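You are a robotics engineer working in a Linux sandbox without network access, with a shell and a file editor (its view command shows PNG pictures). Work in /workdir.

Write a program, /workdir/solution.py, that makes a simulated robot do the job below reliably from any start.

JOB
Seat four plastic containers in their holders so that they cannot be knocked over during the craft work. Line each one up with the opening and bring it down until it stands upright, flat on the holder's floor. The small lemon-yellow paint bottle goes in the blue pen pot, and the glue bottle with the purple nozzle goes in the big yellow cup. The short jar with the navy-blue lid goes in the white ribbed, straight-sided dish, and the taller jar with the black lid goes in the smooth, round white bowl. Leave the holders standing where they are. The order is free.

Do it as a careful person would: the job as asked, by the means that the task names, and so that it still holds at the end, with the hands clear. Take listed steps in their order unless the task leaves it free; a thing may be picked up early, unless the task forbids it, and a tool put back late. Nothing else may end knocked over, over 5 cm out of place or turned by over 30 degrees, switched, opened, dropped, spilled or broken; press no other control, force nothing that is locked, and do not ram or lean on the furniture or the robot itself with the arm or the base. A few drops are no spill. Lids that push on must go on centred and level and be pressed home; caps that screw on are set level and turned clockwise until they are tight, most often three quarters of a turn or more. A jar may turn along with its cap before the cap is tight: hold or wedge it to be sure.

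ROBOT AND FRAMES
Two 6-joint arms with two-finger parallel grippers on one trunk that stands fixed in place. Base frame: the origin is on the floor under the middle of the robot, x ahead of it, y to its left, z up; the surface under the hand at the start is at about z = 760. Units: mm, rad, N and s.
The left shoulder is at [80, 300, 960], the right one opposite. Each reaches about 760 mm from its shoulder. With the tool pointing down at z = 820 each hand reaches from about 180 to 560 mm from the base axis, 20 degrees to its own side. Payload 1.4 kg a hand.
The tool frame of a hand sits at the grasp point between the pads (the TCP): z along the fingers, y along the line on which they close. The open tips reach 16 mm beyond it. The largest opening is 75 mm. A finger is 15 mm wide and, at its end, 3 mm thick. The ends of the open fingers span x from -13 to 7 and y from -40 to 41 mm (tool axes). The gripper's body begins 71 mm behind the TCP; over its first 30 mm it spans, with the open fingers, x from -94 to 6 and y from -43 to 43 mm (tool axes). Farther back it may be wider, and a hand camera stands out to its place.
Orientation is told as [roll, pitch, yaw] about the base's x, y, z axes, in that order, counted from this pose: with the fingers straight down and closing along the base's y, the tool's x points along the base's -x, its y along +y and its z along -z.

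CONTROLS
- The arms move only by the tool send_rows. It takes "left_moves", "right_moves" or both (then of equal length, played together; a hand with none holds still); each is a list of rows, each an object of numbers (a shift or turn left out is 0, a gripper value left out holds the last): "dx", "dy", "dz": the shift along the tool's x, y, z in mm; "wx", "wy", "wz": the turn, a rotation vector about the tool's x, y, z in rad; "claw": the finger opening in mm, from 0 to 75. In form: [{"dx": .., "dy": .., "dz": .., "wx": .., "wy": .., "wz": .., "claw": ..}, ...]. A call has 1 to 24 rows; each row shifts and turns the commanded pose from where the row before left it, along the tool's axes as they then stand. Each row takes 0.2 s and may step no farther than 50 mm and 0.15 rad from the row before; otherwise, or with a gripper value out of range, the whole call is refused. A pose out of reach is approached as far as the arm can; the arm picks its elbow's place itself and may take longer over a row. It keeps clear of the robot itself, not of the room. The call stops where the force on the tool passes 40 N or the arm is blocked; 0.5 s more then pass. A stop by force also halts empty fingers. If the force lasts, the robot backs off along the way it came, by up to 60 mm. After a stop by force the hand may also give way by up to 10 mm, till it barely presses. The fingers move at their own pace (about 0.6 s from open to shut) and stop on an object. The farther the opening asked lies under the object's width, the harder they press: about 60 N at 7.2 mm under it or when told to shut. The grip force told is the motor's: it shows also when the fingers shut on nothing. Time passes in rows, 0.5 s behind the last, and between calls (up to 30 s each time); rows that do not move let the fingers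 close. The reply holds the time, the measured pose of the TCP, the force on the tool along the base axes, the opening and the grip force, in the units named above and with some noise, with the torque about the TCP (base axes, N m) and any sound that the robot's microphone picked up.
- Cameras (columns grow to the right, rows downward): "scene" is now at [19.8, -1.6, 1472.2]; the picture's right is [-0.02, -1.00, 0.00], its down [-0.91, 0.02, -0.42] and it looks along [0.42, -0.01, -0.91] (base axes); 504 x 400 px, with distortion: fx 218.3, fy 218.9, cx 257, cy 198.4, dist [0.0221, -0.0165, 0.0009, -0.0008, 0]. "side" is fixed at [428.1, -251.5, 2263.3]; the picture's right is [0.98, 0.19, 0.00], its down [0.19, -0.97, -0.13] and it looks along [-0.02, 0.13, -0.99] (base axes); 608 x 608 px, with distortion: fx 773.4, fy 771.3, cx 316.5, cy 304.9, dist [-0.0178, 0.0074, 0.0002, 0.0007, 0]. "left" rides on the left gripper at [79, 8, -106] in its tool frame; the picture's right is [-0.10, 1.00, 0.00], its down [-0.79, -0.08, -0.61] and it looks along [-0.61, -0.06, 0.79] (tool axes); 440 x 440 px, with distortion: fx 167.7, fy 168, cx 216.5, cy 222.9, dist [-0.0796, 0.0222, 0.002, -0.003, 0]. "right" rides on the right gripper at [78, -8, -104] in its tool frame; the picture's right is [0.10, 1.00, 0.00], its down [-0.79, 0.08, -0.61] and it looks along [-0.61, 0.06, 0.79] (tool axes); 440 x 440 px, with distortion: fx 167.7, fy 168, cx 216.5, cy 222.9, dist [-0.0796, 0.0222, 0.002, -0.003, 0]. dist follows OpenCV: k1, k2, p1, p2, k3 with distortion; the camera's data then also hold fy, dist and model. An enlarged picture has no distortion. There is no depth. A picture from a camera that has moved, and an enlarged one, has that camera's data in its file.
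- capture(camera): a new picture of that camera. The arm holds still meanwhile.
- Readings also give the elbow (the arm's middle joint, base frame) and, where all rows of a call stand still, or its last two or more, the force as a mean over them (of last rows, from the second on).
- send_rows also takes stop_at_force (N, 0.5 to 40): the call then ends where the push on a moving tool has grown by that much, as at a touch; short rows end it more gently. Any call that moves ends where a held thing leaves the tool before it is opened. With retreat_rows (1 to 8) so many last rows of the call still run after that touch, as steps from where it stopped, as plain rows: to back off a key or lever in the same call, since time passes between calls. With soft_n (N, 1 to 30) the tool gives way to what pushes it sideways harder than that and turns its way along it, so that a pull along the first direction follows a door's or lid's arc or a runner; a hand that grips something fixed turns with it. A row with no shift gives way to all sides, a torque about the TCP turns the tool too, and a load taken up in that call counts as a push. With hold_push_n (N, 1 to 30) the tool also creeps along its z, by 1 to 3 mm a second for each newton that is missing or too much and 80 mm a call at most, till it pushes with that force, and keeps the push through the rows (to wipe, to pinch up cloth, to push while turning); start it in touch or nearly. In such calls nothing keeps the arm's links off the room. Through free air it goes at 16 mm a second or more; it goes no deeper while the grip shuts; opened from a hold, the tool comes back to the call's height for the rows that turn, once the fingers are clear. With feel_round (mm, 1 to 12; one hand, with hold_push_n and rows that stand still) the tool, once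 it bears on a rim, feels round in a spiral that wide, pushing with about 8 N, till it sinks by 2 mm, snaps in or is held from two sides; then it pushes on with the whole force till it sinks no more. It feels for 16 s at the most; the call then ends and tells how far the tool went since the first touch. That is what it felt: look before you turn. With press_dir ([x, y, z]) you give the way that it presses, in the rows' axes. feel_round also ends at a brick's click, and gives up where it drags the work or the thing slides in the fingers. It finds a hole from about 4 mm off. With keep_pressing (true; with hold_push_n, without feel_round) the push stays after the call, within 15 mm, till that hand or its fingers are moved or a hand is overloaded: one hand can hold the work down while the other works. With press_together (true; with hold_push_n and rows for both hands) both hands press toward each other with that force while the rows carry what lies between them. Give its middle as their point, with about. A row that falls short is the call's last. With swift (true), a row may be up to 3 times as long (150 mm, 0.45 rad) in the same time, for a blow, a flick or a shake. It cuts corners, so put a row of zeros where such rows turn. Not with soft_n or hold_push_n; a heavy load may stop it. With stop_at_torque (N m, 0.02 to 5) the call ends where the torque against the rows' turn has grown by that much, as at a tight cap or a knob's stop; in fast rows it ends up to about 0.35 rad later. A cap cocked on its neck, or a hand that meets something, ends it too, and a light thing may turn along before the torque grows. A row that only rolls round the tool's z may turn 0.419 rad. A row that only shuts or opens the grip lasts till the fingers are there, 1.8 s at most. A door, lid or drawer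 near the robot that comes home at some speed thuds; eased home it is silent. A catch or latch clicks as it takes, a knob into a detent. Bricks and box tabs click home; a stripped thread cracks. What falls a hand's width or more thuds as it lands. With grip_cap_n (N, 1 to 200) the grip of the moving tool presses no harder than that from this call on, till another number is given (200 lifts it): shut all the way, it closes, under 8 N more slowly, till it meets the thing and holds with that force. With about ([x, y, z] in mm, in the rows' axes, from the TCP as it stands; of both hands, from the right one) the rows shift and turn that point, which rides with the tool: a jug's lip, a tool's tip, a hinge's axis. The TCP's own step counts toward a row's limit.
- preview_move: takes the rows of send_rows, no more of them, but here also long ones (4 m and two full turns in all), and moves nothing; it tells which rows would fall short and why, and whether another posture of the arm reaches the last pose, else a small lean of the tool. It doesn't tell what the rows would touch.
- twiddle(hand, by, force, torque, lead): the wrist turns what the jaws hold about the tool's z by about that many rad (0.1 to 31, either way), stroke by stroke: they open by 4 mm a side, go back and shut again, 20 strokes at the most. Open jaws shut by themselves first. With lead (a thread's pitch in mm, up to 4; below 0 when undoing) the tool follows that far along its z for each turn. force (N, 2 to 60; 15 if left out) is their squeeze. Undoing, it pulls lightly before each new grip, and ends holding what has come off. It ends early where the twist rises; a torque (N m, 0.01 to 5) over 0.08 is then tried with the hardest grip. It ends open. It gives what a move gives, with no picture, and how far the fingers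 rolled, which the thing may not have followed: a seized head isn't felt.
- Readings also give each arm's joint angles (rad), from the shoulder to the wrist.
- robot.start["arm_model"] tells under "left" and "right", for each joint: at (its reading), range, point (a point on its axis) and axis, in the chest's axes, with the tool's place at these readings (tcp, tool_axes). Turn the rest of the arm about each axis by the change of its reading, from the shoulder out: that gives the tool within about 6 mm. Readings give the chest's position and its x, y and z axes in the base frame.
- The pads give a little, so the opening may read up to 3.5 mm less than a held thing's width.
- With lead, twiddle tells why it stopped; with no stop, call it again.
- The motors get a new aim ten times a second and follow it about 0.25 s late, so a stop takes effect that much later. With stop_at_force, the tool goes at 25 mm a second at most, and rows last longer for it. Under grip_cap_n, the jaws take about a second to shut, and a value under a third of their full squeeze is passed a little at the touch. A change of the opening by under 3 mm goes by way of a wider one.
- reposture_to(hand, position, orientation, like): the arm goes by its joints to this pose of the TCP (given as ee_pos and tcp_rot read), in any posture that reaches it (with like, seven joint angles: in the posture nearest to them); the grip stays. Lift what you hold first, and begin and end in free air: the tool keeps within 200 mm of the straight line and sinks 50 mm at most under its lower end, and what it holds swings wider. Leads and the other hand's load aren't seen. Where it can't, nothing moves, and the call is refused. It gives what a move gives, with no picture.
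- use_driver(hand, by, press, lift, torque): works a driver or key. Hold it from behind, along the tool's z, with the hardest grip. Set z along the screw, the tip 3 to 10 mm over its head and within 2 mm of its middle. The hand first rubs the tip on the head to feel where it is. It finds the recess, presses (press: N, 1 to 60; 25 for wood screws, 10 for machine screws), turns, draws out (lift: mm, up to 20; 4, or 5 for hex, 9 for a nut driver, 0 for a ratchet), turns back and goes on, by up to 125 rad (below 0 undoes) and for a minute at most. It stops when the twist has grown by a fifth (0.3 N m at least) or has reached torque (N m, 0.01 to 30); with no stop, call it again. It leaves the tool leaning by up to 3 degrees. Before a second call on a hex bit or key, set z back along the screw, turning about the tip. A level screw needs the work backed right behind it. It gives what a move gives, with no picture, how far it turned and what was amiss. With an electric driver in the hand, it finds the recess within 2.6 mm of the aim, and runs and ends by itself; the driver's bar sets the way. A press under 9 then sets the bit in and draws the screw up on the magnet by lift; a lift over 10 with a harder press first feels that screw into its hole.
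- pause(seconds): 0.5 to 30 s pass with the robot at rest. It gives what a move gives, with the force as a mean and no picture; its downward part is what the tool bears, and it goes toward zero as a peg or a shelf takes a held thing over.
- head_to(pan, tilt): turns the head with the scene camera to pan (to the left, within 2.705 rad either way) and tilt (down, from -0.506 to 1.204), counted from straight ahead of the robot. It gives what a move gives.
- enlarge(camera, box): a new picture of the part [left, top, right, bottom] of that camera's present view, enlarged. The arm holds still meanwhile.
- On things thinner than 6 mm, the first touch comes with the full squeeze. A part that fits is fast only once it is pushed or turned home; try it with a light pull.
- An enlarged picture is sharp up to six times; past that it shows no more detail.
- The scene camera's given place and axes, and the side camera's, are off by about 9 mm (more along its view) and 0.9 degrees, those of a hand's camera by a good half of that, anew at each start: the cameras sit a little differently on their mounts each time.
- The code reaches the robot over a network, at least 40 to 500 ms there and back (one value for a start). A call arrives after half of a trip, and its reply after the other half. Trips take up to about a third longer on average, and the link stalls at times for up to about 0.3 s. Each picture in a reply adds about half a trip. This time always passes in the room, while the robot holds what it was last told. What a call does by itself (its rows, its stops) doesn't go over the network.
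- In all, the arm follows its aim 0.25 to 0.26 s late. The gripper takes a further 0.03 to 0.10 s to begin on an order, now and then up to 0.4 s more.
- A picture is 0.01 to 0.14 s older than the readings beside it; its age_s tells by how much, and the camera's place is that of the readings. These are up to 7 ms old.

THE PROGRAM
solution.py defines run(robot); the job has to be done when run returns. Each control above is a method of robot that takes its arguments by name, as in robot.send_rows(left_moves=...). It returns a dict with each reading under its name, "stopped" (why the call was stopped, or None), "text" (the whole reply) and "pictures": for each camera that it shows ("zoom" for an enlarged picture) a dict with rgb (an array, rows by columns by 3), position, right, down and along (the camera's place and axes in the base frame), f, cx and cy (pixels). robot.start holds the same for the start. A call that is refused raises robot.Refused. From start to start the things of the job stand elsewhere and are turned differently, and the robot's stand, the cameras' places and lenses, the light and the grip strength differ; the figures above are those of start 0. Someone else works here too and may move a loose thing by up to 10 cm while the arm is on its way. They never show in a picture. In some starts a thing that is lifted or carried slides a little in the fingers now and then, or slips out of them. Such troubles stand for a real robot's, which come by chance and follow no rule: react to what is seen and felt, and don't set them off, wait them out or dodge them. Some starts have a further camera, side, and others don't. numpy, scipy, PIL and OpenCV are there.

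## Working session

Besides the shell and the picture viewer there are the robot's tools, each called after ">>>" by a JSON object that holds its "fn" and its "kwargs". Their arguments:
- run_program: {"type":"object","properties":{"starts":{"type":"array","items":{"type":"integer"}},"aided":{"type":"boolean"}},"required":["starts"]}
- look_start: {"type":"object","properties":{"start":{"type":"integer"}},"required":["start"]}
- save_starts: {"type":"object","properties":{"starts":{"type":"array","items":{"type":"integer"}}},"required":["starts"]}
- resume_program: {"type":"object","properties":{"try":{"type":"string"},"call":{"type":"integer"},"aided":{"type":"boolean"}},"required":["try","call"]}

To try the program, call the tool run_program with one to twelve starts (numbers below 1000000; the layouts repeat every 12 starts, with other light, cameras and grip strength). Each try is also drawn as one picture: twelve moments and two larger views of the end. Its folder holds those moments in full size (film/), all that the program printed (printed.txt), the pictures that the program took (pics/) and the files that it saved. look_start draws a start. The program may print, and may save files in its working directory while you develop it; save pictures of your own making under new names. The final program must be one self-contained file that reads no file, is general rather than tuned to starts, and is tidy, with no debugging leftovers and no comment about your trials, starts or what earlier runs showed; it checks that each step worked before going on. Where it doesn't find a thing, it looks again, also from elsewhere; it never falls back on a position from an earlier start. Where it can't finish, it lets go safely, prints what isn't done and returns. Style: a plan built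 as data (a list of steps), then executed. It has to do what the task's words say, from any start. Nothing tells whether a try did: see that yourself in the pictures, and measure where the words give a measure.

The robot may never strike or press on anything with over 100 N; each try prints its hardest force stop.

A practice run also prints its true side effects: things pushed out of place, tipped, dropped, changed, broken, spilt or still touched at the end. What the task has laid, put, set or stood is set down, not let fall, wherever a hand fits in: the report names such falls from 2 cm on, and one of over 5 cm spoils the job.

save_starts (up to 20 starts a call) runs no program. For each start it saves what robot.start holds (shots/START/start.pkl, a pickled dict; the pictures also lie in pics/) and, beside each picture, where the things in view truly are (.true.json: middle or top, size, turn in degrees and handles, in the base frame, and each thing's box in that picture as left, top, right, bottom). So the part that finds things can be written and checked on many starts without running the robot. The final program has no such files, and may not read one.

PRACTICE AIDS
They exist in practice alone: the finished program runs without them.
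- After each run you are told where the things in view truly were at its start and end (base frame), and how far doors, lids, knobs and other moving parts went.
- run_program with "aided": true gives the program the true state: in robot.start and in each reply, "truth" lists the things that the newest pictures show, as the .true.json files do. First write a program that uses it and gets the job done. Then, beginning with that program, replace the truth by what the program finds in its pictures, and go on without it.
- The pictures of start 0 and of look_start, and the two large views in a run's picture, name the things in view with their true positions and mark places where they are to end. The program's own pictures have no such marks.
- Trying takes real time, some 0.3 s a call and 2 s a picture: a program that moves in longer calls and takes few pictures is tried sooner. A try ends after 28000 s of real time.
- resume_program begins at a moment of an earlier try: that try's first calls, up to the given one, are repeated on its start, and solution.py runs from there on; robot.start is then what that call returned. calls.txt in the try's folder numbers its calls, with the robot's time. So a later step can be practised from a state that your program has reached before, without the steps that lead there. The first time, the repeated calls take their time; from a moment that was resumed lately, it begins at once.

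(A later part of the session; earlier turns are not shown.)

```bash
cd /workdir/dev && cat p0_head.py p1_shapes.py p2_things.py
```

```text
"""Seat four containers in their holders.

The head camera maps the table. A hand then takes each container by its lid or cap,
with the tool leaning outward so that the hand's camera sees the work from the side.
Outline models of the things are fitted to that camera's pictures; they tell where the
hand truly is, how the container hangs in the fingers and where the holder stands.
Lengths are in mm, angles in rad, and poses are 4 x 4 matrices.
"""
from collections import Counter, namedtuple
from dataclasses import dataclass, replace
from functools import cached_property
from itertools import product

import cv2
import numpy as np
from scipy.spatial.transform import Rotation

TABLE_Z = 760.0
UP = np.array([0.0, 0.0, 1.0])


# ---------------------------------------------------------------- poses

def pose(position=(0.0, 0.0, 0.0), axes=np.eye(3)):
    result = np.eye(4)
    result[:3, :3], result[:3, 3] = axes, position
    return result


def poses(positions, rotations):
    result = np.tile(np.eye(4), (len(positions), 1, 1))
    result[:, :3, :3], result[:, :3, 3] = rotations.as_matrix(), positions
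    return result


def turn(vector):
    return cv2.Rodrigues(np.array(vector, float))[0]


def turn_between(start, end):
    """The rotation vector, in the axes of start, that leads to the axes of end."""
    return Rotation.from_matrix(start[:3, :3].T @ end[:3, :3]).as_rotvec()


def nudge(step, pivot=(0.0, 0.0, 0.0)):
    """A shift by step[:3] with a turn by step[3:] about the pivot."""
    axes = turn(step[3:])
    return pose(np.add(step[:3], pivot) - axes @ pivot, axes)


def shifted(frame, by):
    return pose(by) @ frame


def inverse(frame):
    return pose(-frame[:3, :3].T @ frame[:3, 3], frame[:3, :3].T)


def apply(frame, points):
    return np.asarray(points) @ frame[:3, :3].T + frame[:3, 3]


def lean(frame):
    """The angle between a thing's axis and the vertical."""
    return float(np.arccos(np.clip(frame[2, 2], -1.0, 1.0)))


def apart(one, other):
    """The distance between two poses as seen from above."""
    return float(np.linalg.norm(one[:2, 3] - other[:2, 3]))


def displaced(one, other):
    """Whether a thing's axis lies clearly elsewhere in the other pose."""
    ends = [0.0 * UP, 80.0 * UP]
    return np.linalg.norm(apply(one, ends) - apply(other, ends), axis=1).max() > 12.0


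def aligned(frame, other):
    """The frame brought by the least turn onto the origin and the z axis of the other."""
    hinge = np.cross(frame[:3, 2], other[:3, 2])
    angle = np.arctan2(np.linalg.norm(hinge), frame[:3, 2] @ other[:3, 2])
    return pose(other[:3, 3], turn(unit(hinge) * angle) @ frame[:3, :3])


def unit(vectors):
    return vectors / (np.linalg.norm(vectors, axis=-1, keepdims=True) + 1e-12)


def along(corners, spacing):
    """Evenly spaced points on a chain of straight lines, and the lines' directions there."""
    corners = np.asarray(corners, float)
    legs = np.diff(corners, axis=0)
    ends = np.r_[0.0, np.cumsum(np.linalg.norm(legs, axis=1))]
    count = max(2, int(ends[-1] / spacing))
    run = (np.arange(count) + 0.5) * ends[-1] / count
    leg = np.searchsorted(ends, run) - 1
    directions = unit(legs)[leg]
    return corners[leg] + directions * (run - ends[leg])[:, None], directions


# ---------------------------------------------------------------- the things

@dataclass(eq=False)
class Shape:
    """A thing's form about its own z axis, with the origin in the middle of its foot."""
    name: str
    outline: tuple          # (radius, height) up the outside
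    rings: tuple            # (radius, height) of the circles that show as edges
    colours: tuple          # (colour, from height, to height)
    slimness: tuple = ((1.0, 0.0),)     # (depth / width, height), for an oval body
    squareness: float = 0.0     # how far an oval body's corners stand out from an ellipse
    bore: float = 0.0       # a holder's inner radius at the rim
    floor: float = 0.0      # the height at which a container stands in a holder
    grip_heights: tuple = ()    # where a container may be gripped, the best first
    weight: float = 0.0     # N

    @property
    def height(self):
        return self.outline[-1][1]

    @property
    def radius(self):
        return max(radius for radius, _ in self.outline)

    @property
    def oval(self):
        return len(self.slimness) > 1

    @property
    def middle(self):
        return UP * self.height / 2

    @cached_property
    def skin(self):
        """Points spread all over the outside."""
        levels = np.vstack([self.outline, along(self.outline, 14.0)[0]])
        return self.point(levels[:, :1], levels[:, 1:], np.arange(16) * np.pi / 8).reshape(-1, 3)

    def radius_at(self, z):
        radii, heights = zip(*self.outline)
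        return np.interp(z, heights, radii)

    def width_at(self, z):
        """The width that pads meet at this height."""
        return 2 * float(self.radius_at(z + np.arange(-6.0, 7.0)).max())

    def slimness_at(self, z):
        ratios, heights = zip(*self.slimness)
        return np.interp(z, heights, ratios)

    def point(self, radius, z, angle):
        slimness = self.slimness_at(z)
        radius = radius * (1 + self.squareness * (1 - slimness) * np.sin(2 * angle) ** 2)
        return np.stack(np.broadcast_arrays(radius * np.cos(angle), radius * slimness * np.sin(angle), z), axis=-1)

    def edges(self, eye, spacing):
        """Points on the edges that are seen from the eye, and the edges' directions."""
        levels, slopes = along(self.outline, spacing)
        angles = np.linspace(0.0, 2 * np.pi, 73)
        skin = self.point(levels[:, :1], levels[:, 1:], angles)
        higher = levels + 0.01 * slopes
        upward = unit(self.point(higher[:, :1], higher[:, 1:], angles) - skin)
        around = unit(self.point(levels[:, :1], levels[:, 1:], angles + 0.001) - skin)
        facing = np.sum(np.cross(around, upward) * (eye - skin), axis=-1)
        i, j = np.nonzero(facing[:, :-1] * facing[:, 1:] < 0)
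        share = (facing[i, j] / (facing[i, j] - facing[i, j + 1]))[:, None]
        points = [skin[i, j] * (1 - share) + skin[i, j + 1] * share]
        directions = [upward[i, j] * (1 - share) + upward[i, j + 1] * share]
        for radius, z in self.rings:
            angles = np.linspace(0.0, 2 * np.pi, int(2 * np.pi * radius / spacing) + 2)[1:]
            points.append(self.point(radius, z, angles))
            directions.append(unit(self.point(radius, z, angles + 0.001) - points[-1]))
        points, directions = np.vstack(points), np.vstack(directions)
        seen = ~self.hides(points, eye, margin=-0.6)
        return points[seen], directions[seen]

    def patch(self, eye, low, high):
        """Points spread over the surface between two heights, as far as the eye sees it."""
        section = [(self.radius_at(z), z) for z in np.linspace(low, min(high, self.height), 8)]
        if high >= self.height:
            section.append((0.8 * self.bore, self.height))
        levels, _ = along(section, (high - low + self.radius) / 120)
        points = self.point(levels[:, 0], levels[:, 1], 2.4 * np.arange(len(levels)))
        return points[~self.hides(points, eye, margin=-0.3)] * [0.92, 0.92, 1.0]

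    def hides(self, points, eye, margin):
        """Which of the points this thing, grown by the margin, hides from the eye."""
        rays = unit(eye - points)
        size = np.hypot(self.height / 2, self.radius) + 3.0
        nearest = np.sum((self.middle - points) * rays, axis=1)
        near = np.linalg.norm(points + rays * nearest[:, None] - self.middle, axis=1) < size
        near &= nearest > -size
        starts, rays, nearest = points[near], rays[near], nearest[near]
        first = np.maximum(nearest - size, 0.0)
        last = np.minimum(nearest + size, np.linalg.norm(eye - starts, axis=1))
        runs = first[:, None] + (last - first)[:, None] * np.linspace(0.1, 1.0, 40) ** 2
        x, y, z = np.moveaxis(starts[:, None] + rays[:, None] * runs[..., None], -1, 0)
        inside = np.hypot(x, y / self.slimness_at(z)) < self.radius_at(z) + margin
        inside &= (z > -margin) & (z < self.height + margin)
        blocked = inside.any(axis=1)
        if self.bore:
            rise = (self.height - starts[:, 2]) / np.maximum(rays[:, 2], 1e-6)
            exits = np.linalg.norm((starts + rays * rise[:, None])[:, :2], axis=1)
            within = np.linalg.norm(starts[:, :2], axis=1) < self.radius_at(starts[:, 2]) - 1.0
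            blocked &= ~(within & (exits < self.bore - margin))
        hidden = np.zeros(len(points), bool)
        hidden[near] = blocked
        return hidden

    def pierced_by(self, points, play):
        """Whether a body with these points would reach through the thing's side by more than the play."""
        x, y, z = points[points[:, 2] < self.height - play].T
        depths = self.radius_at(z) - np.hypot(x, y / self.slimness_at(z))
        return np.any(depths > play) and np.any(depths < -play)

    def distance(self, points):
        """How far the points are from the thing; a holder is hollow."""
        z = np.clip(points[..., 2], 0.0, self.height)
        gap = np.linalg.norm(points[..., :2], axis=-1) - self.radius_at(z)
        if self.bore:
            gap = np.maximum(gap, np.minimum(-gap - 2.5, z - self.floor))
        return np.hypot(np.maximum(gap, 0.0), points[..., 2] - z)


PAINT_BOTTLE = Shape(
    "lemon-yellow paint bottle",
    outline=((15.4, 0.0), (17.5, 3.4), (17.5, 67.8), (15.9, 73.6), (11.0, 78.4), (12.7, 79.8), (12.3, 96.0)),
    rings=((15.4, 0.0), (17.6, 19.7), (17.7, 61.2), (12.7, 79.8), (12.3, 96.0)),
    colours=(("white", 21, 57), ("yellow", 62, 76), ("white", 81, 96)),
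    grip_heights=(89.0, 55.0), weight=1.0)
GLUE_BOTTLE = Shape(
    "glue bottle",
    outline=((32.5, 0.0), (33.8, 3.5), (33.6, 89.9), (31.8, 99.2), (24.5, 110.1), (14.4, 124.9), (14.0, 132.4), (14.4, 132.7), (14.3, 147.9), (7.3, 150.6), (3.2, 174.6)),
    rings=((32.5, 0.0), (14.4, 132.7), (14.3, 147.9), (3.2, 174.6)),
    colours=(("white", 108, 130), ("purple", 136, 175)),
    slimness=((0.63, 100.0), (0.68, 113.0), (0.98, 126.0), (1.00, 134.0)),
    squareness=0.22, grip_heights=(139.0, 65.0), weight=3.1)
SHORT_JAR = Shape(
    "jar with the navy-blue lid",
    outline=((27.7, 0.0), (29.0, 2.3), (28.7, 34.7), (24.2, 46.2), (28.2, 46.6), (27.8, 59.0)),
    rings=((27.7, 0.0), (28.2, 46.6), (27.8, 59.0)),
    colours=(("white", 2, 40), ("navy", 49, 59)),
    grip_heights=(46.0, 53.0, 20.0), weight=1.7)
TALL_JAR = Shape(
    "jar with the black lid",
    outline=((30.6, 0.0), (34.1, 5.0), (34.3, 66.2), (29.2, 78.5), (31.3, 79.2), (30.9, 91.1)),
    rings=((30.6, 0.0), (31.3, 79.2), (30.9, 91.1)),
    colours=(("white", 2, 70), ("black", 81, 91)),
    grip_heights=(85.0, 22.0), weight=2.9)
PEN_POT = Shape(
    "blue pen pot",
    outline=((38.1, 0.0), (38.7, 2.2), (38.7, 97.9)),
    rings=((38.1, 0.0), (38.7, 97.9), (36.8, 98.9)),
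    colours=(("blue", 15, 98),), bore=36.8, floor=4.0)
YELLOW_CUP = Shape(
    "yellow cup",
    outline=((32.9, 0.0), (34.9, 34.2), (35.9, 36.3), (54.9, 148.3), (57.0, 149.5), (56.6, 150.9)),
    rings=((32.9, 0.0), (35.9, 36.3), (57.0, 149.5), (52.6, 146.6)),
    colours=(("yellow", 5, 151),), bore=52.6, floor=36.0)
RIBBED_DISH = Shape(
    "ribbed dish",
    outline=((41.2, 0.0), (43.0, 4.5), (43.6, 37.8), (45.0, 41.4), (43.3, 45.3)),
    rings=((41.2, 0.0), (43.3, 45.3), (40.7, 47.2)),
    colours=(("white", 10, 46),), bore=40.7, floor=8.0)
ROUND_BOWL = Shape(
    "round bowl",
    outline=((23.0, 0.0), (25.4, 4.5), (37.8, 14.1), (47.7, 26.5), (53.5, 40.8), (54.1, 49.9)),
    rings=((54.1, 49.9), (51.8, 51.1), (22.7, 9.6)),
    colours=(("white", 30, 50),), bore=51.8, floor=14.0)
THINGS = (PAINT_BOTTLE, GLUE_BOTTLE, SHORT_JAR, TALL_JAR, PEN_POT, YELLOW_CUP, RIBBED_DISH, ROUND_BOWL)
HOLDER_OF = {GLUE_BOTTLE: YELLOW_CUP, PAINT_BOTTLE: PEN_POT, TALL_JAR: ROUND_BOWL, SHORT_JAR: RIBBED_DISH}
```

```bash
cd /workdir/dev && cat p3_vision.py
```

```text
# ---------------------------------------------------------------- pictures

def ramp(values, zero, one):
    return np.clip((values - zero) / (one - zero), 0.0, 1.0)


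def sample(image, pixels):
    """The image's values at a two-dimensional array of pixel positions."""
    return cv2.remap(image, pixels.astype(np.float32), None, cv2.INTER_LINEAR)


def camera_pose(shot):
    axes = np.array([shot["right"], shot["down"], shot["along"]]).T
    return pose(shot["position"], Rotation.from_matrix(axes).as_matrix())


class Picture:
    """An undistorted picture with its maps of edges and colours."""
    WAYS = 8
    COLOURS = ("yellow", "blue", "purple", "navy", "black", "white")

    def __init__(self, shot):
        self.f, self.centre = shot["f"], np.array([shot["cx"], shot["cy"]])
        self.camera = camera_pose(shot)
        self.rgb = self.balanced(cv2.GaussianBlur(shot["rgb"].astype(np.float32), (0, 0), 0.8))
        self.slope_x = cv2.Sobel(self.rgb, -1, 1, 0, scale=1 / 8)
        self.slope_y = cv2.Sobel(self.rgb, -1, 0, 1, scale=1 / 8)
        self.grain = 0.008 + 2.5 * float(np.percentile(np.linalg.norm(self.slope_x, axis=2), 30))
        self.free = np.zeros(self.rgb.shape[:2], np.uint8)
        self.free[3:-3, 3:-3] = 1
        self.maps = {}

    @staticmethod
    def balanced(rgb):
        """The picture scaled so that the white table reads one in each channel."""
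        pixels = rgb[::4, ::4].reshape(-1, 3) + 1.0
        white = np.ones(3, np.float32)
        for tint in (0.3, 0.12):
            relative = pixels / white
            pale = pixels[relative.min(axis=1) > (1 - tint) * relative.max(axis=1)]
            if len(pale):
                brightness = pale.sum(axis=1)
                white = np.median(pale[brightness >= np.median(brightness)], axis=0)
        return rgb / white

    def project(self, points):
        return self.centre + self.f * points[..., :2] / np.maximum(points[..., 2:], 1.0)

    def index(self, points):
        """The rows and columns of points given in the camera's frame."""
        pixels = np.rint(self.project(points)).astype(int)
        rows, columns = self.free.shape
        return np.clip(pixels[..., 1], 0, rows - 1), np.clip(pixels[..., 0], 0, columns - 1)

    def shows(self, points):
        return (self.free[self.index(points)] > 0) & (points[..., 2] > 30.0)

    def normals(self, points, directions):
        tangents = unit(self.project(points + 0.1 * directions) - self.project(points))
        return tangents[:, ::-1] * [-1.0, 1.0]

    @staticmethod
    def contrast(slope_x, slope_y, normal_x, normal_y):
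        """The strength of an edge with the given normal."""
        across = np.linalg.norm(slope_x * normal_x + slope_y * normal_y, axis=-1)
        lengthwise = np.linalg.norm(slope_y * normal_x - slope_x * normal_y, axis=-1)
        return across, np.maximum(across - 1.5 * lengthwise, 0.0)

    def belief(self, contrast):
        return contrast ** 2 / (contrast ** 2 + self.grain ** 2)

    def colour_maps(self):
        red, green, blue = np.moveaxis(cv2.GaussianBlur(self.rgb, (0, 0), 1.0) + 0.02, -1, 0)
        most = np.maximum(np.maximum(red, green), blue)
        tint = 1 - np.minimum(np.minimum(red, green), blue) / most
        return [ramp(blue / green, 0.72, 0.55) * ramp(green / red, 0.55, 0.68) * ramp(green / red, 1.2, 1.05),
                ramp(red / blue, 0.86, 0.74) * ramp(green / red, 1.1, 1.24),
                ramp(green / blue, 0.75, 0.62) * ramp(green / red, 0.95, 0.82),
                ramp(green / blue, 0.95, 0.83) * ramp(abs(green / red - 1.1), 0.35, 0.2) * ramp(red, 0.6, 0.45),
                ramp(most, 0.5, 0.36) * ramp(tint, 0.3, 0.18),
                ramp(most, 0.28, 0.42) * ramp(tint, 0.26, 0.16)]

    def evidence(self, blur):
        """A stack of maps: one for each way that an edge may run, then one for each colour."""
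        if not self.maps:
            angles = np.arange(self.WAYS, dtype=np.float32) * np.pi / self.WAYS
            edges = [self.belief(self.contrast(self.slope_x, self.slope_y, np.cos(a), np.sin(a))[1])
                     for a in angles]
            self.maps[0] = np.array(edges + self.colour_maps(), np.float32) * self.free
        if blur not in self.maps:
            disc = cv2.getStructuringElement(cv2.MORPH_ELLIPSE, (blur | 1, blur | 1))
            layers = [cv2.dilate(layer, disc) for layer in self.maps[0][:self.WAYS]]
            clutter = cv2.GaussianBlur(np.mean(layers, axis=0), (0, 0), 2 + blur)
            layers = [layer - 0.6 * clutter for layer in layers] + list(self.maps[0][self.WAYS:])
            self.maps[blur] = np.array([cv2.GaussianBlur(layer, (0, 0), blur / 2) * self.free
                                        for layer in layers])
        return self.maps[blur]

    def colour(self, name, blur):
        return self.evidence(blur)[self.WAYS + self.COLOURS.index(name)]

    def nearest_edges(self, pixels, normals, reach):
        """How far along each normal the likeliest edge lies, and how clear it is."""
        steps = np.arange(-reach - 0.5, reach + 0.75, 0.5)
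        line = pixels[:, None] + normals[:, None] * steps[:, None]
        beside = (normals[:, ::-1] * [-1.5, 1.5])[:, None]
        slopes = [sum(sample(slope, line + side * beside) for side in (-1, 0, 1)) / 3
                  for slope in (self.slope_x, self.slope_y)]
        strength, contrast = self.contrast(*slopes, normals[:, :1, None], normals[:, 1:, None])
        before, here, after = strength[:, :-2], strength[:, 1:-1], strength[:, 2:]
        clear = self.belief(contrast[:, 1:-1]) * (here >= before) * (here > after)
        merit = clear * here ** 0.3 * np.exp(-(steps[1:-1] / reach) ** 2)
        best = np.arange(len(pixels)), merit.argmax(axis=1)
        bend = np.maximum(2 * here[best] - before[best] - after[best], 1e-6)
        fraction = np.clip((after[best] - before[best]) / (2 * bend), -0.5, 0.5)
        return steps[1:-1][best[1]] + 0.5 * fraction, clear[best]


# ---------------------------------------------------------------- fitting outlines
# A scene is a dict of shapes with their poses in a camera's frame.

FAINT, FOUND, CERTAIN = 0.34, 0.42, 0.52    # shares of a thing's outline that show
EDGE_WEIGHT = 0.15      # low, because neighbouring edge points err together


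def in_sight(picture, scene, shape, points, whole=False):
    """Which points of a shape are not behind another shape and, unless whole, in the picture."""
    points = apply(scene[shape], points)
    seen = picture.shows(points) | whole
    for other, frame in scene.items():
        if other is not shape and seen.any():
            back = inverse(frame)
            seen[seen] = ~other.hides(apply(back, points[seen]), back[:3, 3], margin=1.5)
    return seen


def visible_edges(picture, scene, shape, pixels_apart, whole=False):
    eye = inverse(scene[shape])[:3, 3]
    spacing = pixels_apart * np.linalg.norm(eye - shape.middle) / picture.f
    points, directions = shape.edges(eye, max(spacing, 1.0))
    seen = in_sight(picture, scene, shape, points, whole)
    return points[seen], directions[seen]


class Template:
    """What some shapes of a scene should look like: points, each with its map and weight."""

    def __init__(self, picture, scene, shapes, whole=False, colouring=0.15):
        self.picture = picture
        points, layers, weights = [np.zeros((0, 3))], [np.zeros(0, int)], [np.zeros(0)]
        for shape in shapes:
            frame = scene[shape]
            edge, directions = visible_edges(picture, scene, shape, 5, whole)
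            edge = apply(frame, edge)
            normals = picture.normals(edge, directions @ frame[:3, :3].T)
            ways = np.rint(np.arctan2(normals[:, 1], normals[:, 0]) * picture.WAYS / np.pi)
            points.append(edge)
            layers.append(ways.astype(int) % picture.WAYS)
            weights.append(np.ones(len(edge)))
            for colour, low, high in shape.colours:
                patch = shape.patch(inverse(frame)[:3, 3], low, high)[::2]
                patch = patch[in_sight(picture, scene, shape, patch, whole)]
                share = colouring * (0.3 if colour == "white" else 0.7) / len(shape.colours)
                points.append(apply(frame, patch))
                layers.append(np.full(len(patch), picture.WAYS + picture.COLOURS.index(colour)))
                weights.append(np.full(len(patch), share * len(edge) / max(len(patch), 10)))
        self.points, self.layers = np.vstack(points).astype(np.float32), np.concatenate(layers)
        self.weights = np.concatenate(weights) / (np.concatenate(weights).sum() + 10.0)

    def scores(self, moves, blur):
        """How well the template matches after each move (poses in the camera's frame)."""
        moves = moves.astype(np.float32)
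        points = self.points @ moves[:, :3, :3].transpose(0, 2, 1) + moves[:, None, :3, 3]
        return self.picture.evidence(blur)[(self.layers, *self.picture.index(points))] @ self.weights

    def search(self, about, spread):
        """The best matching step (see nudge) in the frame about, with the given spread."""
        random = np.random.default_rng(0)
        steps = random.normal(size=(2000, 6)) * random.uniform(0.2, 1.4, (2000, 1))
        for blur, jitter in ((16, 0.35), (8, 0.25), (8, 0.15), (4, 0.1), (4, 0.06), (2, 0.03), (2, 0.0)):
            moves = poses(steps[:, :3] * spread[:3], Rotation.from_rotvec(steps[:, 3:] * spread[3:]))
            scores = self.scores(about @ moves @ inverse(about), blur) - 0.002 * np.sum(steps ** 2, axis=1)
            best = steps[np.argsort(-scores)[:30]]
            scatter = random.normal(size=(600, 6)) * random.uniform(0.2, 1.4, (600, 1))
            steps = np.vstack([best, np.tile(best, (20, 1)) + jitter * scatter])
        return steps[0] * spread


@dataclass
class Fit:
    values: np.ndarray      # the fitted parameters
    support: dict           # for each shape in view, the share of its outline that was found
    counts: dict            # and the number of its edge points in view


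def fit(picture, scene_of, spread, start=None, shapes=None):
    """Adjust the parameters of scene_of, expected within spread of zero, to the picture's edges."""
    free = spread > 0.0
    scales = np.diag(spread)[free]
    values = np.zeros(len(scales)) if start is None else start[free] / spread[free]
    for reach in (6, 4, 3, 2, 2):
        scene = scene_of(values @ scales)
        varied = [scene_of(values @ scales + step) for step in 0.001 * scales]
        found = {}
        for shape in scene if shapes is None else shapes:
            frame = scene[shape]
            points, directions = visible_edges(picture, scene, shape, 3)
            if len(points) >= 15:
                pixels = picture.project(apply(frame, points))
                normals = picture.normals(apply(frame, points), directions @ frame[:3, :3].T)
                moved = np.array([picture.project(apply(other[shape], points)) for other in varied])
                rates = np.sum((moved - pixels) * normals, axis=-1).T / 0.001
                found[shape] = (rates, *picture.nearest_edges(pixels, normals, reach))
        if not found:
            return Fit(values @ scales, {}, {})
        rates, offsets, clear = (np.concatenate(part) for part in zip(*found.values()))
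        step = np.zeros(len(scales))
        for _ in range(6):
            misses = (offsets - rates @ step) / (0.6 * reach)
            weighted = EDGE_WEIGHT * rates.T * clear / (1 + misses ** 2) ** 2
            stiffness = weighted @ rates + np.eye(len(scales))
            step = np.linalg.solve(stiffness, weighted @ offsets - values)
        values = values + step
    support = {shape: float(np.mean(clear * np.exp(-(offsets - rates @ step) ** 2 / 2)))
               for shape, (rates, offsets, clear) in found.items()}
    return Fit(values @ scales, support, {shape: len(parts[0]) for shape, parts in found.items()})


def track(picture, scene, shape, about, spread, guesses=()):
    """The pose of a thing that may have shifted by about spread in the frame about, or None.

    The guesses are tried if it matches badly. Unless it matches clearly better elsewhere, it has stayed.
    """
    def match(frame, searching):
        def scene_of(step):
            return {**scene, shape: about @ nudge(step) @ inverse(about) @ frame}

        start = Template(picture, scene_of(np.zeros(6)), [shape]).search(about, spread) if searching else None
        result = fit(picture, scene_of, spread if searching else spread / 6, start, [shape])
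        trace("  track", "search" if searching else "stay", result.values[:3], np.degrees(result.values[3:]), result.support, result.counts)
        return result.support.get(shape, 0.0), result.counts.get(shape, 1), scene_of(result.values)[shape]

    merit, count, best = match(scene[shape], False)
    if count < 25:
        return scene[shape]
    for guess in (scene[shape], *guesses):
        support, count, frame = match(guess, True)
        if support - 0.1 - 8 / count > merit:
            merit, best = support - 0.1 - 8 / count, frame
            trace("  slid", shape, merit)
        if merit > CERTAIN:
            break
    return best if merit > FAINT else None
```

```bash
cd /workdir/dev && cat p4_survey.py p6_map.py
```

```text
# ---------------------------------------------------------------- finding things on the table

WORK_AREA = np.array([(300.0, -560.0), (740.0, 580.0)])


def resting(shape, axes):
    """The pose of a thing with these axes that rests at height zero with its middle over the origin."""
    return pose(np.r_[-(axes @ shape.middle)[:2], -(shape.skin @ axes[2]).min()], axes)


def is_level(frame):
    """Whether a thing stands, lies or is upside down, rather than leaning."""
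    return abs(np.sin(2 * lean(frame))) < 1e-4


def leeway(shape, frame, play):
    """How far a thing's pose may be off (see slid), given how far it may be off along the table."""
    leaning, angle = not is_level(frame), np.clip(0.05 * play, 0.1, 0.3)
    directed = shape.oval or np.sin(lean(frame)) > 1e-4
    return np.array([play, play, min(play, 8.0) * leaning, angle * leaning, angle * leaning, angle * directed])


def slid(shape, frame, step):
    return nudge(step, apply(frame, shape.middle)) @ frame


def without(places, *shapes):
    return {shape: frame for shape, frame in places.items() if shape not in shapes}


def distances(points, places):
    """How far each point is from the nearest of the things."""
    gaps = [shape.distance(apply(inverse(frame), points)) for shape, frame in places.items()]
    return np.min([np.full(points.shape[:-1], 1000.0)] + gaps, axis=0)


def seen_from(camera, places):
    back = inverse(camera)
    return {shape: back @ frame for shape, frame in places.items()}


class Search:
    """The search for one thing in one picture, among other things whose places are known."""
    LEANS = np.radians([8, 25, 45, 68, 90, 112, 135, 180])

    def __init__(self, picture, camera, shape, others, area=WORK_AREA):
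        self.picture, self.camera, self.shape, self.others, self.area = picture, camera, shape, others, area

    def scene(self, frame):
        return seen_from(self.camera, {**self.others, self.shape: frame})

    def covers(self, points):
        return np.all((points[..., :2] > self.area[0]) & (points[..., :2] < self.area[1]), axis=-1)

    def shift_scores(self, scene, reach):
        """Shifts along the table, and how well the thing matches after each."""
        offsets = np.arange(-reach, reach, 3.5)
        blur = 4 if np.linalg.norm(apply(scene[self.shape], self.shape.middle)) > 300.0 else 8
        shifts = np.array([(x, y, 0.0) for x in offsets for y in offsets])
        moves = poses(shifts @ self.camera[:3, :3], Rotation.identity())
        return shifts, Template(self.picture, scene, [self.shape], whole=True, colouring=1.0).scores(moves, blur)

    def upright(self):
        """The likeliest poses of the thing if it stands free on the table."""
        shape, cell, matches = self.shape, min(np.ptp(self.area[:, 1]) / 6, 100.0), []
        for x in np.arange(*self.area[:, 0], cell) + cell / 2:
            for y in np.arange(*self.area[:, 1], cell) + cell / 2:
                frame = pose((x, y, TABLE_Z), turn(0.8 * UP))
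                shifts, scores = self.shift_scores(seen_from(self.camera, {shape: frame}), cell / 2)
                for other, place in self.others.items():
                    gaps = np.linalg.norm((frame[:3, 3] + shifts - place[:3, 3])[:, :2], axis=1)
                    scores[(gaps < 0.7 * (shape.radius + other.radius)) & (place[2, 3] < TABLE_Z + 15.0)] = 0.0
                matches.append((scores.max(), shifted(frame, shifts[scores.argmax()])))
        return [self.improved(frame) for frame in self.turned(best_of(matches, 2 if shape.oval else 4))]

    def turned(self, frames):
        headings = np.arange(6 if self.shape.oval else 1) * np.pi / 6
        return [frame @ pose(axes=turn(UP * heading)) for frame in frames for heading in headings]

    def sightings(self, colour):
        """Directions from the camera to the patches of a colour that no known thing explains."""
        layer = cv2.GaussianBlur(self.picture.colour(colour, 4), (0, 0), 3.0)
        rows, columns = np.nonzero((layer > 0.12) & (layer == cv2.dilate(layer, np.ones((15, 15)))))
        order = np.argsort(-layer[rows, columns])
        pixels = np.c_[columns, rows][order] - self.picture.centre
        rays = unit(np.c_[pixels, np.full(len(pixels), self.picture.f)]) @ self.camera[:3, :3].T
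        eye = self.camera[:3, 3]
        points = eye + rays * (TABLE_Z + 40.0 - eye[2]) / np.minimum(rays[:, 2:], -0.01)
        open_ = self.covers(points)
        for other, frame in self.others.items():
            if other.colours[0][0] == colour:
                back = inverse(frame)
                open_ &= ~other.hides(apply(back, points + 100.0 * rays), apply(back, eye), margin=3.0)
        chosen = []
        while open_.any() and len(chosen) < 5:
            chosen.append(rays[open_.argmax()])
            open_ &= np.linalg.norm(points - points[open_.argmax()], axis=1) > 25.0
        return chosen

    def fallen(self):
        """The likeliest poses of a container that has fallen: onto its side, its lid or something else."""
        shape, eye = self.shape, self.camera[:3, 3]
        colour, low, high = next(band for band in shape.colours if band[0] != "white")
        matches = {True: [], False: []}
        for ray in self.sightings(colour):
            for angle in self.LEANS:
                count = 1 + int((12 + shape.height / 8) * np.sin(angle))
                for heading in np.arange(count) * 2 * np.pi / count:
                    frame = shifted(resting(shape, turn(UP * heading) @ turn((angle, 0.0, 0.0))), UP * TABLE_Z)
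                    mark = apply(frame, UP * (low + high) / 2)
                    frame = shifted(frame, eye + ray * (mark[2] - eye[2]) / ray[2] - mark)
                    shifts, scores = self.shift_scores(self.scene(frame), 30.0)
                    matches[is_level(frame)].append((scores.max(), shifted(frame, shifts[scores.argmax()])))
        inside = self.turned([shifted(frame, UP * other.floor) for other, frame in self.others.items() if other.bore])
        return [self.improved(frame) for frame in best_of(matches[True], 6) + best_of(matches[False], 10) + inside]

    def improved(self, frame):
        about = inverse(self.camera) @ pose(apply(frame, self.shape.middle))
        template = Template(self.picture, self.scene(frame), [self.shape], whole=True, colouring=0.5)
        return slid(self.shape, frame, template.search(about, leeway(self.shape, frame, 5.0)))

    def refine(self, guess):
        """Fit the thing's pose near a guess. Gives how convincing the match is, and the pose."""
        shape = self.shape
        result = fit(self.picture, lambda step: self.scene(slid(shape, guess, step)),
                     leeway(shape, guess, 6.0), shapes=[shape])
        frame = slid(shape, guess, result.values)
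        support, count = result.support.get(shape, 0.0), result.counts.get(shape, 0)
        colour = self.colour_match(self.scene(frame))
        merit = (support - 0.2) * (0.5 + colour) * count / (count + 15)
        skin = apply(frame, shape.skin)
        if any(other.pierced_by(apply(inverse(place), skin), 8.0) for other, place in self.others.items()):
            merit *= 0.5
        if not is_level(frame):
            propped = distances(skin, self.others).min() < 12.0 and skin[:, 2].min() > TABLE_Z - 12.0
            merit *= 0.82 * propped
        trace_guess(shape, frame, support, colour, count, merit)
        return merit * (support > FAINT and colour > 0.3), frame

    def colour_match(self, scene):
        """How well the visible parts of the thing have their colours, from 0 to 1."""
        shape, shares = self.shape, []
        for colour, low, high in shape.colours:
            patch = shape.patch(inverse(scene[shape])[:3, 3], low, high)
            patch = apply(scene[shape], patch[in_sight(self.picture, scene, shape, patch)])
            if len(patch) >= 10:
                shares.append(float(self.picture.colour(colour, 2)[self.picture.index(patch)].mean()))
        return min(shares, default=0.0) ** 0.5

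    def best(self, guesses):
        """The best pose near any of the guesses, or None."""
        matches = [match for match in map(self.refine, guesses) if match[0] > 0.0]
        return best_of(matches, 1)[0] if matches else None


def best_of(matches, count):
    """The poses of the best few of the matches (score, pose)."""
    return [frame for _, frame in sorted(matches, key=lambda match: -match[0])[:count]]


def adjust(picture, camera_of, spread, start, places, play, in_hand=None):
    """Fit a camera's six parameters together with the things' places.

    Gives the parameters, the places and the fit.
    """
    def places_of(values):
        return {shape: slid(shape, places[shape], step) for shape, step in zip(places, values[6:].reshape(-1, 6))}

    def scene_of(values):
        return {**seen_from(camera_of(values[:6]), places_of(values)), **(in_hand or {})}

    leeways = np.ravel([leeway(shape, frame, play) for shape, frame in places.items()])
    result = fit(picture, scene_of, np.r_[spread, leeways], np.r_[start, 0 * leeways], list(places))
    return result.values[:6], places_of(result.values), result


def mosaic(shots):
    """One picture made of enlargements that a camera took from the same place."""
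    f = min(shot["f"] for shot in shots)
    corners = np.array([(np.array(corner) - (shot["cx"], shot["cy"])) * f / shot["f"]
                        for shot in shots for corner in ((0, 0), shot["rgb"].shape[1::-1])])
    low, size = corners.min(axis=0), np.ptp(corners, axis=0).astype(int)
    grid = np.dstack(np.meshgrid(np.arange(size[0]), np.arange(size[1]))) + low
    total, weight = 0.0, 0.0
    for shot in shots:
        limits = np.array(shot["rgb"].shape[1::-1]) - 1
        pixels = grid * shot["f"] / f + (shot["cx"], shot["cy"])
        depth = np.minimum(pixels, limits - pixels)
        share = np.exp(np.clip(depth, -200.0, 30.0).sum(axis=2, keepdims=True) / 4)
        total = total + share * sample(shot["rgb"].astype(np.float32), np.clip(pixels, 0, limits))
        weight = weight + share
    return {**shots[0], "rgb": total / weight, "f": f, "cx": -low[0], "cy": -low[1]}


def head_picture(robot, pan, tilt):
    """A sharp, wide picture from the head camera."""
    robot.head_to(pan=pan, tilt=tilt)
    lens = robot.start["pictures"]["scene"]
    limits = np.tile(lens["rgb"].shape[1::-1], 2)
    shots = []
    for middle in (-0.55, 0.0, 0.55):
        box = np.array([middle - 0.38, -0.32, middle + 0.38, 0.28]) * lens["f"] + [lens["cx"], lens["cy"]] * 2
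        box = [int(edge) for edge in np.clip(box, 0, limits)]
        shots.append(robot.enlarge(camera="scene", box=box)["pictures"]["zoom"])
    return Picture(mosaic(shots))


# ---------------------------------------------------------------- what is known of the table

HEAD_VIEWS = ((0.0, 0.95), (0.35, 1.0), (-0.35, 1.0))
MOST_MOVED = 140.0      # how far from its last place a thing is looked for first
LARGEST_FIRST = sorted(THINGS, key=lambda shape: -shape.height * shape.radius)


class Table:
    """The places of the things, kept up to date from the cameras."""

    def __init__(self, robot):
        self.robot = robot
        self.places = {}            # the last known pose of each thing that is not in a hand
        self.homes = {}             # where each thing was first seen
        self.missing = set(THINGS)  # the things that are not known to be at their places
        self.head_error = np.zeros(6)

    def in_holder(self, container):
        holder = HOLDER_OF.get(container)
        return (container in self.places and holder in self.places
                and apart(self.places[container], self.places[holder]) < 0.8 * holder.bore)

    def put(self, shape, frame):
        """Note a thing's new place; what stands in it goes along."""
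        for container, holder in HOLDER_OF.items():
            if holder is shape and self.in_holder(container):
                self.places[container] = shifted(self.places[container], (frame - self.places[holder])[:3, 3])
        self.places[shape] = frame
        self.homes.setdefault(shape, frame[:2, 3])
        self.missing.discard(shape)

    def take(self, shape):
        self.missing.add(shape)
        return self.places.pop(shape)

    def spots(self):
        """Points that are surely on the table, since they lie between things that stood on it."""
        homes = list(self.homes.values())
        return np.array([(*(2 * one + other) / 3, TABLE_Z) for one in homes for other in homes])

    # The head camera.

    def guesses(self, search, thorough):
        shape = search.shape
        last = [self.places[shape]] if shape in self.places else []
        if thorough:
            return last + search.upright() + (search.fallen() if shape in HOLDER_OF else [])
        if shape not in self.homes:
            return search.upright()
        return [] if shape in self.missing else last

    def survey_from(self, pan, tilt, sought):
        """Check the known places, then search for those of the sought things that are not there."""
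        picture = head_picture(self.robot, pan, tilt)
        spread = np.array([0.0, 0.0, 15.0, 0.02, 0.02, 0.0])

        def camera_of(change):
            return nudge(self.head_error + change, picture.camera[:3, 3]) @ picture.camera

        found = {}
        for shapes, thorough, least in ((THINGS, False, CERTAIN), (sought, True, FOUND)):
            for shape in LARGEST_FIRST:
                if shape in shapes and shape not in found:
                    search = Search(picture, camera_of(0.0), shape, found)
                    frame = search.best(self.guesses(search, thorough))
                    if frame is not None:
                        found[shape] = frame
            change, found, result = adjust(picture, camera_of, spread, np.zeros(6), found, 30.0)
            trace_fit(picture, seen_from(camera_of(change), found), result.support)
            self.head_error = self.head_error + change
            found = {shape: frame for shape, frame in found.items() if result.support.get(shape, 0.0) > least}
            trace("survey", self.head_error[2], np.degrees(self.head_error[3:5]), result.support)
            if sought <= set(found):
                break
        for shape in sorted(found, key=lambda shape: shape in HOLDER_OF):
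            self.put(shape, found[shape])
            trace_place(shape, found[shape])
        return sought - set(found)

    def survey(self):
        """Map the table with the head camera, from further directions if something is missing."""
        sought = set(THINGS)
        for pan, tilt in HEAD_VIEWS:
            sought = {shape for shape in self.survey_from(pan, tilt, sought) if not self.in_holder(shape)}
            if not sought:
                break
        self.missing |= sought

    # The hands' cameras.

    def see_load(self, arm, picture):
        """Measure how the held container sits in the fingers; it may have slid, turned or swung about the pads."""
        tool, spread = inverse(arm.mount), np.array([7.0, 2.0, 7.0, 0.05, 0.14, 0.05])
        expected = tool @ arm.load_pose
        guesses = [expected @ pose(axes=turn(UP * angle)) for angle in np.arange(0.3, 3.0, 0.3) if arm.load.oval]
        guesses += [tool @ nudge((0.0, 0.0, 0.0, 0.0, side * angle, 0.0), PAD) @ arm.load_pose
                    for angle in (0.35, 0.7, 1.05, 1.4) for side in (1, -1)]
        scene = {**seen_from(arm.camera(), self.places), arm.load: expected}
        frame = track(picture, scene, arm.load, tool, spread, guesses)
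        if frame is None:
            raise Trouble(f"the {arm.load.name} is not seen in the hand")
        arm.load_pose = arm.mount @ frame

    def see_things(self, arm, picture, places):
        """Fit the hand's true pose and the places to a picture.

        Gives, for each thing of which enough is in view, whether it showed; at a new place it has to show more clearly.
        """
        reading = picture.camera @ inverse(arm.told_mount)
        in_hand = {arm.load: inverse(arm.mount) @ arm.load_pose} if arm.load else {}
        spread = arm.doubt()

        def camera_of(change):
            return arm.with_slack(reading, arm.slack + change) @ arm.mount

        template = Template(picture, {**seen_from(camera_of(0.0), places), **in_hand}, places)
        step = template.search(inverse(arm.mount), spread)
        results = [adjust(picture, camera_of, spread, start, places, 1.5, in_hand)
                   for start in (np.zeros(6), -np.r_[reading[:3, :3] @ step[:3], step[3:]])]
        change, fitted, result = max(results, key=lambda option: sum(share ** 2 for share in option[2].support.values())
                                     - 0.005 * np.sum((option[0] / spread) ** 2))
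        trace("  table", arm.slack[:3] + change[:3], np.degrees(arm.slack[3:] + change[3:]), {s: "%.2f/%d" % (v, result.counts[s]) for s, v in result.support.items()})
        trace_fit(picture, {**seen_from(camera_of(change), fitted), **in_hand}, {**result.support, **{s: 1.0 for s in in_hand}}, arm.load)
        shown = {shape: share > (FAINT if places[shape] is self.places.get(shape) else FOUND) + 12 / result.counts[shape]
                 and np.all(abs(change) < 5 * spread)
                 for shape, share in result.support.items() if share > CERTAIN or result.counts[shape] > 50}
        if any(shown.values()):
            arm.slack, arm.last_look = arm.slack + change, reading
        for shape in sorted(filter(shown.get, shown), key=lambda shape: shape in HOLDER_OF):
            self.put(shape, fitted[shape])
            trace_place(shape, fitted[shape])
        return shown

    def look(self, arm, wanted=None, sought=()):
        """Take a picture from a hand and bring what is known up to date.

        The wanted thing must show, at its place or near it. The sought things are searched for everywhere.
        """
        picture = arm.picture()
        Fingers(arm.opening()).blank_out(picture, arm.mount)
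        if arm.load:
            self.see_load(arm, picture)
        shown = self.see_things(arm, picture, dict(self.places))
        areas = {shape: frame[:2, 3] + [[-MOST_MOVED], [MOST_MOVED]] for shape, frame in self.places.items()
                 if not shown.get(shape, shape is not wanted) and apart(frame, arm.tool()) < 220.0
                 and (shape is wanted or not self.in_holder(shape))}
        areas.update({shape: WORK_AREA for shape in sought if not shown.get(shape)})
        for shape in filter(areas.__contains__, LARGEST_FIRST):
            others = {**without(self.places, shape), **({arm.load: arm.load_place()} if arm.load else {})}
            search = Search(picture, arm.camera(), shape, others, areas[shape])
            frame = search.best(self.guesses(search, True) if shape in (wanted, *sought) else search.upright())
            trace("  relocated", shape, None if frame is None else frame[:3, 3])
            if frame is not None:
                shown = self.see_things(arm, picture, {**self.places, shape: frame})
        if wanted and not shown.get(wanted):
            self.missing.add(wanted)
            raise Trouble(f"the {wanted.name} is not where it was")
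        return picture
```

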